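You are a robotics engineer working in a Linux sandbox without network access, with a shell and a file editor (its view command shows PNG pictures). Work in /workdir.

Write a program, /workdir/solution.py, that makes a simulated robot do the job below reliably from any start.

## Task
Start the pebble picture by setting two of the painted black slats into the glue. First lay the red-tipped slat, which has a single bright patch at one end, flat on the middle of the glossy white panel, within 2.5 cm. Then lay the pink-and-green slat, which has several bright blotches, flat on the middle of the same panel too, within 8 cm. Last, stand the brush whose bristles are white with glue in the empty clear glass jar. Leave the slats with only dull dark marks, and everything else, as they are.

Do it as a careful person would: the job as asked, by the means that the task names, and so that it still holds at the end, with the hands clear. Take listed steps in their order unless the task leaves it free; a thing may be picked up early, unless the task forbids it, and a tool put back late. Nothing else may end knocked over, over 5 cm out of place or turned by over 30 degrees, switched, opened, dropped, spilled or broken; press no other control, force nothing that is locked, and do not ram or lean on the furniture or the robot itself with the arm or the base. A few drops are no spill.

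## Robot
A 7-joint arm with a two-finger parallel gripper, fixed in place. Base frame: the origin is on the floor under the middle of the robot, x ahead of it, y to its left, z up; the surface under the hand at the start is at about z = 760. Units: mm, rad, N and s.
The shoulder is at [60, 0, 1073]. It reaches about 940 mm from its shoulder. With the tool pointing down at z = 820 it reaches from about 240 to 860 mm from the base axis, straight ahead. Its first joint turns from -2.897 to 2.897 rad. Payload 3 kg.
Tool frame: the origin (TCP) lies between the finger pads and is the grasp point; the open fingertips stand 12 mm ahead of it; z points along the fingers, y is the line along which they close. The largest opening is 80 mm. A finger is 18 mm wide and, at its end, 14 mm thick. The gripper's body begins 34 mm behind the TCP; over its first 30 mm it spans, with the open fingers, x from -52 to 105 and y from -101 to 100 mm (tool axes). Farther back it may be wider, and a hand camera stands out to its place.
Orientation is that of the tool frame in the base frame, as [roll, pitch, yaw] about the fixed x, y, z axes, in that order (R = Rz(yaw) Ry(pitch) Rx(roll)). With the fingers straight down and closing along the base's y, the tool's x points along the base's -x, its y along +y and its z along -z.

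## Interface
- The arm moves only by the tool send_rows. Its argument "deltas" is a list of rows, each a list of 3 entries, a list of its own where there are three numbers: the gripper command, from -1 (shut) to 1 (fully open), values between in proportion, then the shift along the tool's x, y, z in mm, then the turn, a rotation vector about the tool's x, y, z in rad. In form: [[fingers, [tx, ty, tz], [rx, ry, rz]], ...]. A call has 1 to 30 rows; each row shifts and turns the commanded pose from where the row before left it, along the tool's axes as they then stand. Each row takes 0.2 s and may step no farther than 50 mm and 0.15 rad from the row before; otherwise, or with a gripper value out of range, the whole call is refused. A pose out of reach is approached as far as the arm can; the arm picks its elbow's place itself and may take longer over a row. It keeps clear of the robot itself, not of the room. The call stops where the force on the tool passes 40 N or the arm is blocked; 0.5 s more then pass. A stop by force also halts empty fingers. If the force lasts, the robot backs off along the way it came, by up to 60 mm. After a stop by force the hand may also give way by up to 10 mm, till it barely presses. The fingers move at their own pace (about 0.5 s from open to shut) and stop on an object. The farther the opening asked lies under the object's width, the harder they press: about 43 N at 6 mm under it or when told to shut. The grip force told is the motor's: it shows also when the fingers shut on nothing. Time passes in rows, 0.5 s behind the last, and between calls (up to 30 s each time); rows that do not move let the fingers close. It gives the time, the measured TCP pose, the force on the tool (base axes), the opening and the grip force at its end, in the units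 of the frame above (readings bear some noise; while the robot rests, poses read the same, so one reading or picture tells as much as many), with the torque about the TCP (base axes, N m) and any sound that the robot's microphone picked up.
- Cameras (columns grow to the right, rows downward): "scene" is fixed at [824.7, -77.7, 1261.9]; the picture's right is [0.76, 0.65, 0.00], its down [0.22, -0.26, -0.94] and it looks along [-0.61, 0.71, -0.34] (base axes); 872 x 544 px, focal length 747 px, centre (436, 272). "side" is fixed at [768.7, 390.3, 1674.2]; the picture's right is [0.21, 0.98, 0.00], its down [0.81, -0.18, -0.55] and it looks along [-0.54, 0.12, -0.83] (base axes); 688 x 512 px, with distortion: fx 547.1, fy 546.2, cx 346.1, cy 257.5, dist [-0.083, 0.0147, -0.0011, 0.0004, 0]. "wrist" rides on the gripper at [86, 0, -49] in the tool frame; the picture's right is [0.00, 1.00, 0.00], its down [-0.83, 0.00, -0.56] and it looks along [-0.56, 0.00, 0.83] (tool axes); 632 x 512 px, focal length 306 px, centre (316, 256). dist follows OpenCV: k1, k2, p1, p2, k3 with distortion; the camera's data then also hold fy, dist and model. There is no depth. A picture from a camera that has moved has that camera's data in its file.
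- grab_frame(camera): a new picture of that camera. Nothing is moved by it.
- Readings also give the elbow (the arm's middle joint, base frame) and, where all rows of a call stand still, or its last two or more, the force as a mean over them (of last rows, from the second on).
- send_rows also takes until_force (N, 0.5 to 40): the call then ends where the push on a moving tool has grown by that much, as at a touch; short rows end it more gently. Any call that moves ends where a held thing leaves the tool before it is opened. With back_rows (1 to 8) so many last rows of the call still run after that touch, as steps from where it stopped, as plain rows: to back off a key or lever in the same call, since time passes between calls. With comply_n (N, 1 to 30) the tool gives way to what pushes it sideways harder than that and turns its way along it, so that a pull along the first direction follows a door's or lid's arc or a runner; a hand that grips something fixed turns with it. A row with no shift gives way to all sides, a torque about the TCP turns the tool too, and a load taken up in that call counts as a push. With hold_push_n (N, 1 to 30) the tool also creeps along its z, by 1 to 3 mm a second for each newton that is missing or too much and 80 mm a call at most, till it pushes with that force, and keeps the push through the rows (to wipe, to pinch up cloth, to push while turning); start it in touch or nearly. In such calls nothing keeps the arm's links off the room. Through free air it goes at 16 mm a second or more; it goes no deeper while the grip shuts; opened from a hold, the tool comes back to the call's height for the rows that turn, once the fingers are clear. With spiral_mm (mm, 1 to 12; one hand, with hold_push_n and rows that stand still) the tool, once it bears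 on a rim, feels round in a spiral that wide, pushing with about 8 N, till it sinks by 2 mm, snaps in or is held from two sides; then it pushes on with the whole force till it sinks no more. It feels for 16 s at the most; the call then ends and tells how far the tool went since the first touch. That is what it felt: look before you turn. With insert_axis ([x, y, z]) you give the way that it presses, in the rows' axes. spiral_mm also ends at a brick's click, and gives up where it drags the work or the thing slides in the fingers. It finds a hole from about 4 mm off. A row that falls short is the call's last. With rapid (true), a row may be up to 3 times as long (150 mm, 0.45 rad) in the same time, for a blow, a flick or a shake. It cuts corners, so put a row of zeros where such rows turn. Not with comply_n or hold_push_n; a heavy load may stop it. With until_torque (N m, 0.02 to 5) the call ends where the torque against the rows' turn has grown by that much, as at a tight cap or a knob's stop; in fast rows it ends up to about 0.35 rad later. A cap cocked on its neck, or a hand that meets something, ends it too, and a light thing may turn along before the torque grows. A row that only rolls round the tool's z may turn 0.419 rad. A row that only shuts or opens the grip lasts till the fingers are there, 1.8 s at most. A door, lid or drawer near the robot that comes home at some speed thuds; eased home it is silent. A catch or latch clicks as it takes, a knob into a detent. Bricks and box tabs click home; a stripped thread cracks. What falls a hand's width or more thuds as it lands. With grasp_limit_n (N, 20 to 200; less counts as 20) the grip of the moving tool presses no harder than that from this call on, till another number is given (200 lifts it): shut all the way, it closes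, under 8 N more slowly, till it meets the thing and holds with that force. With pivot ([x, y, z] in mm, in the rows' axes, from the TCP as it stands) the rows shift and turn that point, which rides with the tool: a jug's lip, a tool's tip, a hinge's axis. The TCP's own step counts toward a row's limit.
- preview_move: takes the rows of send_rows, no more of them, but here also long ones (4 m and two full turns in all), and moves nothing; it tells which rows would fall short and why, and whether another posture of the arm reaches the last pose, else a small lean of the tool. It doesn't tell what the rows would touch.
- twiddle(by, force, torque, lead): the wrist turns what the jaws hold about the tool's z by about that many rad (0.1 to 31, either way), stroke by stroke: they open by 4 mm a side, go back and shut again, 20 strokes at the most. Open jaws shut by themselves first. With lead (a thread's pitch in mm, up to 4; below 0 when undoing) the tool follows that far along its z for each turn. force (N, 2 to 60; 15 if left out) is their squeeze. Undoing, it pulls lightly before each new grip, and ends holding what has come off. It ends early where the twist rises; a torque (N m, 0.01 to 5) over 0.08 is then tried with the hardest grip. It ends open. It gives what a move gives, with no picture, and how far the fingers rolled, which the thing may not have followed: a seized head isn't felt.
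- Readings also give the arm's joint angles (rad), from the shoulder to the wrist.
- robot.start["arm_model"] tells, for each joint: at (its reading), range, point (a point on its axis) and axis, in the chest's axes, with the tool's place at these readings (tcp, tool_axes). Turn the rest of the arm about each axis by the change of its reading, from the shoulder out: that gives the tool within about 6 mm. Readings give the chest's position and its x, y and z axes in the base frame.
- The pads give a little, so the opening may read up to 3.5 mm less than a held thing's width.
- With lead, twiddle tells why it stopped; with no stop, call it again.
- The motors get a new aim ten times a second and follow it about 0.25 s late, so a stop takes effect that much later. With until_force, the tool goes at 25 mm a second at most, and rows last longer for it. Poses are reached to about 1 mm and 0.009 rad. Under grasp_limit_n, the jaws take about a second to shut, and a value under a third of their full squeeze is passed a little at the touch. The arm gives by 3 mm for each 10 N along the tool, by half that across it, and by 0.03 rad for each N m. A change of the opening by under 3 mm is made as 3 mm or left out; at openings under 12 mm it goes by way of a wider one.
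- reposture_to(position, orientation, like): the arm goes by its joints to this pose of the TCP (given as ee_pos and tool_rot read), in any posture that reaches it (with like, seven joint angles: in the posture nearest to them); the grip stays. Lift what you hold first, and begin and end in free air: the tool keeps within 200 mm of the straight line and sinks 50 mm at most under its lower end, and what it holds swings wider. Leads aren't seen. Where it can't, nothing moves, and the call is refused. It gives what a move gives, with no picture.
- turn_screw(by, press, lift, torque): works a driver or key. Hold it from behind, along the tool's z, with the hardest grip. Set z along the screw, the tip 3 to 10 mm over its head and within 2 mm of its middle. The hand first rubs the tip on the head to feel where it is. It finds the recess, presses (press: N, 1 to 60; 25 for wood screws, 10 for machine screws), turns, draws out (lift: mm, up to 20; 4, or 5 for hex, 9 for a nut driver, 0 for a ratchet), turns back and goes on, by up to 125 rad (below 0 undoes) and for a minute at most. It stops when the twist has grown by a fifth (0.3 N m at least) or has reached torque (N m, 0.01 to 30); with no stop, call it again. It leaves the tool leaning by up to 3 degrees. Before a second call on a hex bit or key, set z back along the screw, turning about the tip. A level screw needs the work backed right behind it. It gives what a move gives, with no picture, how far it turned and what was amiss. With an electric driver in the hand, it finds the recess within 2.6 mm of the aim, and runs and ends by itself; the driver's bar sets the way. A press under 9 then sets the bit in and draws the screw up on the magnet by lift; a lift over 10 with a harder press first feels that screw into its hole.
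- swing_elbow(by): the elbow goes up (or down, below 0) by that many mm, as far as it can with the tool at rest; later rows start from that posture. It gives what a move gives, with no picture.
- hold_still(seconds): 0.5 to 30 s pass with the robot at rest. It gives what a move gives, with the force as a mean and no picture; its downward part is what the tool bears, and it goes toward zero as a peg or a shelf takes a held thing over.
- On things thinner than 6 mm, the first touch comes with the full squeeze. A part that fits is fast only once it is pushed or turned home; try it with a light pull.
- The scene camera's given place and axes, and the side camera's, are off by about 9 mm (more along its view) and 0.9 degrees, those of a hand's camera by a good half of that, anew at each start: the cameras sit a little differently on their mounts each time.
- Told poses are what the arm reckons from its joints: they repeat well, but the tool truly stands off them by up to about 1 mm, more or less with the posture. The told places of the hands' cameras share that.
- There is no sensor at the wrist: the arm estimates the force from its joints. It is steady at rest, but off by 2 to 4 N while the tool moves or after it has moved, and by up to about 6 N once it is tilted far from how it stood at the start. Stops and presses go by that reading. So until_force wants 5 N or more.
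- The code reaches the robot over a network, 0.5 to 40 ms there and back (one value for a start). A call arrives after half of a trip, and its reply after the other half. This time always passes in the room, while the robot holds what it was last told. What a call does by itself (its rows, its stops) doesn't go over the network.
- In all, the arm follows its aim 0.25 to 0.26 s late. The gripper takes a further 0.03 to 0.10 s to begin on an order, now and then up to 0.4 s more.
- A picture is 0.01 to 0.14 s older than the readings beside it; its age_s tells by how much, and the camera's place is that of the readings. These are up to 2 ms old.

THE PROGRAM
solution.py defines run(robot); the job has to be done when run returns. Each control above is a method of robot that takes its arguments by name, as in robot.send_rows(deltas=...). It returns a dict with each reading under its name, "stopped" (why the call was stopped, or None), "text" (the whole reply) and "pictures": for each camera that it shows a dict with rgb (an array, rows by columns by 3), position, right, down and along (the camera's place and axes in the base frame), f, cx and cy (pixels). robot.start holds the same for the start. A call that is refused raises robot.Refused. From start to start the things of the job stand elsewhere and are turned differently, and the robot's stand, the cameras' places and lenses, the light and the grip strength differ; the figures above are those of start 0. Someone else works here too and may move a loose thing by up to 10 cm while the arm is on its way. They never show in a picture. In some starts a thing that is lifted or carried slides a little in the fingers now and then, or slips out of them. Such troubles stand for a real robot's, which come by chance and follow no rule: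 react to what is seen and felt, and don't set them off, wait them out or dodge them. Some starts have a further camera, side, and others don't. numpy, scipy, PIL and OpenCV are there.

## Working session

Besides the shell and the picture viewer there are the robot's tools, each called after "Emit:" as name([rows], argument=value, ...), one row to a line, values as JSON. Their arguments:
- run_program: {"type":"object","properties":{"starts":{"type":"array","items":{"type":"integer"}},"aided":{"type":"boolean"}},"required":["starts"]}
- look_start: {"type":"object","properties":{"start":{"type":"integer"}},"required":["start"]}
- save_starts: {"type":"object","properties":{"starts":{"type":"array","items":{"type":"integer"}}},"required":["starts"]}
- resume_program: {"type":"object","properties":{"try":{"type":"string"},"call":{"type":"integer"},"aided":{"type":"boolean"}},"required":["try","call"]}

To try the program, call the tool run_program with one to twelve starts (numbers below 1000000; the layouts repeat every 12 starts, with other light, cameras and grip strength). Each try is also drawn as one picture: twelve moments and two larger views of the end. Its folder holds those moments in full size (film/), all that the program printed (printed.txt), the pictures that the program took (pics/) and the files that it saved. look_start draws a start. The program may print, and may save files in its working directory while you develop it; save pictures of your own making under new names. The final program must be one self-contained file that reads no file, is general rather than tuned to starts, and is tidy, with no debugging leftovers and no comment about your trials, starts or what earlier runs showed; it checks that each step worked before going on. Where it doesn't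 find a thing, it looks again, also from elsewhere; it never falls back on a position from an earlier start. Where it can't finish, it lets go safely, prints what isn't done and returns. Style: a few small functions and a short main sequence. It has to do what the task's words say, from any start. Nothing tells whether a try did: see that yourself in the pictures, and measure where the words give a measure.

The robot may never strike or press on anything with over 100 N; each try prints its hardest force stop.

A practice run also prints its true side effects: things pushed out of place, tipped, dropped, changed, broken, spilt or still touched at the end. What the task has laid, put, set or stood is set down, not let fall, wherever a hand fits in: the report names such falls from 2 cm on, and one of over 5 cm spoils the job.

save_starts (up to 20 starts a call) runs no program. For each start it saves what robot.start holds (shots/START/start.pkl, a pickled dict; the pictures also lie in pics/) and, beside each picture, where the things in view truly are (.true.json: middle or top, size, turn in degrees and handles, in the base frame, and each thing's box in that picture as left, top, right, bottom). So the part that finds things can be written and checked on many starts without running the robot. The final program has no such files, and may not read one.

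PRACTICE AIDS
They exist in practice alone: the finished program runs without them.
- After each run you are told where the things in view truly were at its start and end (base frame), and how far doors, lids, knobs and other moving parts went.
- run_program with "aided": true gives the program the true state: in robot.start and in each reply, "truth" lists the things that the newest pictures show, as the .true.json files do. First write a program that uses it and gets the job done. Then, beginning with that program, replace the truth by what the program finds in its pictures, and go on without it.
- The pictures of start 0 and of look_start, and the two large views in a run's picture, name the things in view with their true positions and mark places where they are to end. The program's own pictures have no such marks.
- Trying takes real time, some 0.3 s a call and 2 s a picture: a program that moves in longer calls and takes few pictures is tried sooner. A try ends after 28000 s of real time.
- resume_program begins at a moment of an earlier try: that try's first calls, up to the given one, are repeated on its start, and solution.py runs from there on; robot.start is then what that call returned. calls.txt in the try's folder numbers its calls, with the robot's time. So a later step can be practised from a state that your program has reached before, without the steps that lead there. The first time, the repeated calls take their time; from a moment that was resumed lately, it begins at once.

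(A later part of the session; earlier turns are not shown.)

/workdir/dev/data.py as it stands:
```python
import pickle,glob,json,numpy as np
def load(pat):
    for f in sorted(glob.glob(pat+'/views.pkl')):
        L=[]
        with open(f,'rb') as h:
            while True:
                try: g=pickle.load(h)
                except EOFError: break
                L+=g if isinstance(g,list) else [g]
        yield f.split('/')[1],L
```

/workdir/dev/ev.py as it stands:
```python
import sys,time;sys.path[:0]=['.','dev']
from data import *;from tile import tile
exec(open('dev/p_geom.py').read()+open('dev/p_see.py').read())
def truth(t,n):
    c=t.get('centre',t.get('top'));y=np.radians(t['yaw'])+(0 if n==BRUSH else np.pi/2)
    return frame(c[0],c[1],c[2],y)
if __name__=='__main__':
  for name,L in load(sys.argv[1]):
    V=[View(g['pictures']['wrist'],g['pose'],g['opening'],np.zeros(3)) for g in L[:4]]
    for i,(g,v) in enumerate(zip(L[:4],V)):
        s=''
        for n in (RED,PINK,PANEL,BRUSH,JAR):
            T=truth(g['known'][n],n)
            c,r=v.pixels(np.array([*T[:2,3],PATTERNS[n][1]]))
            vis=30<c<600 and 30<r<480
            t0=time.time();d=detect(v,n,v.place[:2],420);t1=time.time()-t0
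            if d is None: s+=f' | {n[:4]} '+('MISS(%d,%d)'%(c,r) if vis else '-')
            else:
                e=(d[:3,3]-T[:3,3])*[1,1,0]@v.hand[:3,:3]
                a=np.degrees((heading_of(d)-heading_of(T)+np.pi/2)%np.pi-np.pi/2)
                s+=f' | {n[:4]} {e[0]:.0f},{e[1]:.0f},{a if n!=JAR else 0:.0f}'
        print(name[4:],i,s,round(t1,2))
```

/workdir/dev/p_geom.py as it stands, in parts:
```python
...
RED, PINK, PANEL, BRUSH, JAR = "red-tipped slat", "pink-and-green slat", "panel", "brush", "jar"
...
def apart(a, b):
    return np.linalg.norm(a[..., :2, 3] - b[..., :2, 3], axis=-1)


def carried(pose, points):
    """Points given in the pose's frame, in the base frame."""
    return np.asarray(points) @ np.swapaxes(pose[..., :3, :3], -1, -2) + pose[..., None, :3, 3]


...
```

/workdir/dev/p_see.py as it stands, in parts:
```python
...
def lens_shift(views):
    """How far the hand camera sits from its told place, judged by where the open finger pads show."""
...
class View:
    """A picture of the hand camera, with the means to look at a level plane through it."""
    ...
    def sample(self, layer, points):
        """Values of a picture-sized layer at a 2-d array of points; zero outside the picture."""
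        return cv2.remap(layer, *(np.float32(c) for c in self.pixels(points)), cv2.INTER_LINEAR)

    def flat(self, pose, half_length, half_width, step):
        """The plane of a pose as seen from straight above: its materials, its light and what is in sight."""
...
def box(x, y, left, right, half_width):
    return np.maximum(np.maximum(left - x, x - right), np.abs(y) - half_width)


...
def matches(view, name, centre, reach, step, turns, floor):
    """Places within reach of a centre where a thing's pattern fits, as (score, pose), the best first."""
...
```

View /tmp/a.png

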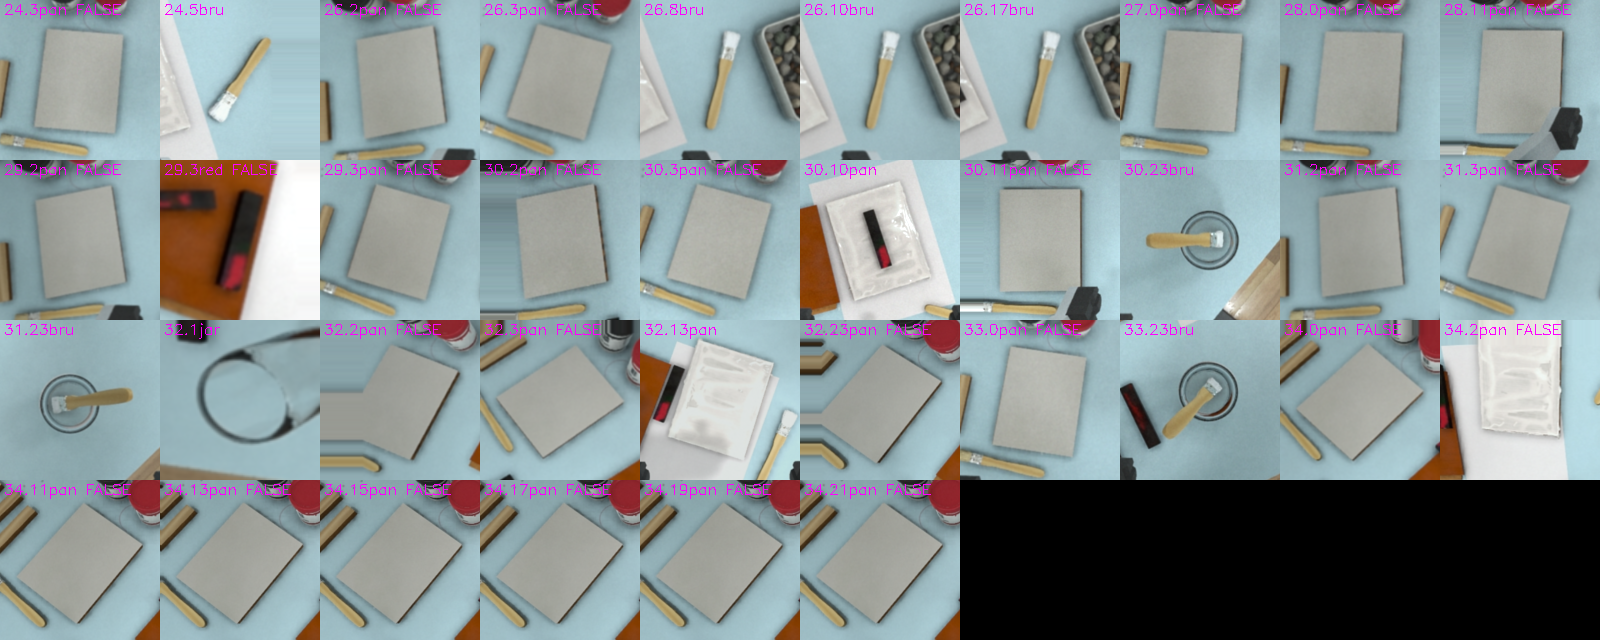

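```bash
cd /workdir; cat > dev/pan.py <<'E'
import sys,time;sys.path[:0]=['.','dev']
from ev import *
A={0:[],1:[]}
for name,L in load('runs/007*'):
    V=[View(g['pictures']['wrist'],g['pose'],g['opening'],np.zeros(3)) for g in L[:4]]
    s=lens_shift(V)
    for i,g in enumerate(L[:26]):
        if g['holding']: continue
        v=View(g['pictures']['wrist'],g['pose'],g['opening'],s)
        T=truth(g['known'][PANEL],PANEL)
        C=[(1,T)]+[(0,p) for _,p in matches(v,PANEL,v.place[:2],420,5,np.radians(np.arange(0,180,7.5)),.4) if apart(p,T)>150]
        for k,p in C:
            F=v.flat(p,150,130,2);e=box(F['x'],F['y'],-94,94,73);ins=(e<-3)&(F['seen']>0)
            if ins.sum()<.85*(e<-3).sum(): continue
            rgb=v.sample(v.rgb,carried(p,np.stack([F['x'],F['y'],0*e],-1)))+1;w=(rgb[...,0]+rgb[...,1])/2/rgb[...,2]-1
            tb=(F['table']>.8)&(e>5)
            pap=(e>5)&(F['white']>.5)
            a=np.percentile(F['grey'][ins],75)
            A[k].append((a,a/np.percentile(F['grey'][tb],75) if tb.sum()>20 else np.nan,np.median(w[ins]),np.median(w[pap]) if pap.sum()>200 else np.nan,np.abs(F['relief'][(e<-10)&ins]).mean(),tb.sum()))
            if k and not .017<A[k][-1][2]<.04: print(name,i,np.round(A[k][-1],3))
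for k in A: print(k,len(A[k]));print(np.nanpercentile(A[k],[0,5,50,95,100],axis=0).round(3))
import pickle;st=pickle.load(open('shots/0/start.pkl','rb'));print([np.round(j['range'],2).tolist() for j in st['arm_model']['joints']] if 'joints' in st['arm_model'] else st['arm_model'])
E
python -c "
import numpy as np;np.set_printoptions(suppress=True);exec(open('dev/pan.py').read())"
```

```text
007_start32 11 [ 224.387    1.126    0.003   -0.004    0.185 5066.   ]
0 37
[[  160.187     0.874     0.031     0.047     0.059  3983.   ]
 [  162.659     0.883     0.035     0.047     0.064  4498.   ]
 [  169.393     0.914     0.041     0.047     0.128  9400.   ]
 [  183.318     0.967     0.049     0.048     0.519 10640.6  ]
 [  186.701     0.986     0.052     0.048     0.564 10691.   ]]
1 127
[[ 195.643    0.984    0.003   -0.006    0.185  723.   ]
 [ 199.845    1.023    0.023   -0.004    0.261 1506.5  ]
 [ 220.15     1.077    0.029    0.001    0.389 3763.   ]
 [ 248.108    1.166    0.033    0.004    0.655 7551.7  ]
 [ 277.441    1.207    0.035    0.007    0.685 7603.   ]]
{'at': [0.37176, -0.24435, 1.25681, 2.14152, 0.26162, 1.09101, 1.49575], 'range': [[-2.86234, 2.86234], [-1.72788, 1.72788], [-2.86234, 2.86234], [0.10472, 3.03687], [-2.86234, 2.86234], [-0.57596, 3.12414], [-3.64774, 2.07694]], 'point': [[60.0, 0.0, 0.0], [60.0, 0.0, 0.0], [-11.2, -27.8, 306.6], [-16.7, 54.3, 312.8], [-9.9, 432.3, 206.4], [-9.9, 432.3, 206.4], [-3.3, 520.1, 99.4]], 'axis': [[0.0, 0.0, 1.0], [-0.3632, 0.9317, 0.0], [-0.2255, -0.0879, 0.9703], [-0.972, -0.0473, -0.2301], [0.0661, 0.8848, -0.4612], [-0.9972, 0.0741, -0.0007], [0.0008, 0.0004, -1.0]], 'slides': [False, False, False, False, False, False, False], 'tcp': [-3.2, 520.2, -0.6], 'tool_axes': [[-1.0, -0.0008, -0.0008], [-0.0008, 1.0, 0.0004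], [0.0008, 0.0004, -1.0]]}
```

```bash
cd /workdir; cat >> dev/pan.py <<'E'
a=np.array(A[0]);print(a[np.argsort(-a[:,1])[:8]].round(3));a=np.array(A[1]);print(a[np.argsort(a[:,1])[:8]].round(3))
E
sed -i 's/^            if k and not.*/            if not k and A[k][-1][4]>.3 or k and A[k][-1][1]<1.02: IM.append(v.rgb);LB.append(f"{name[9:]}.{i} {k} {A[k][-1][1]:.2f}")/; s/^A={0/IM=[];LB=[];A={0/; /^import pickle;st/d; /^for k in A: print/d' dev/pan.py; echo "tile(IM[:12],'/tmp/a.png',4,.5,LB)" >> dev/pan.py
python -c "
import numpy as np;np.set_printoptions(suppress=True);exec(open('dev/pan.py').read())"
```

```text
[[  183.146     0.986     0.037       nan     0.122 10609.   ]
 [  176.237     0.983     0.037       nan     0.118 10609.   ]
 [  177.197     0.962     0.044       nan     0.147 10638.   ]
 [  178.435     0.949     0.041       nan     0.137  6961.   ]
 [  165.467     0.947     0.04        nan     0.132 10651.   ]
 [  171.825     0.942     0.042       nan     0.125 10691.   ]
 [  169.393     0.937     0.045       nan     0.526  7288.   ]
 [  170.003     0.935     0.037       nan     0.135  6719.   ]]
[[ 203.708    0.984    0.032    0.002    0.623 7150.   ]
 [ 201.388    0.996    0.033    0.004    0.631 7155.   ]
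 [ 212.312    1.003    0.033    0.004    0.634 3175.   ]
 [ 254.024    1.006    0.034    0.007    0.524  903.   ]
 [ 199.007    1.016    0.031    0.001    0.679 3045.   ]
 [ 211.924    1.016    0.034    0.004    0.641 3098.   ]
 [ 248.376    1.022    0.028    0.       0.527 3659.   ]
 [ 203.508    1.024    0.029    0.001    0.678 3035.   ]]
```

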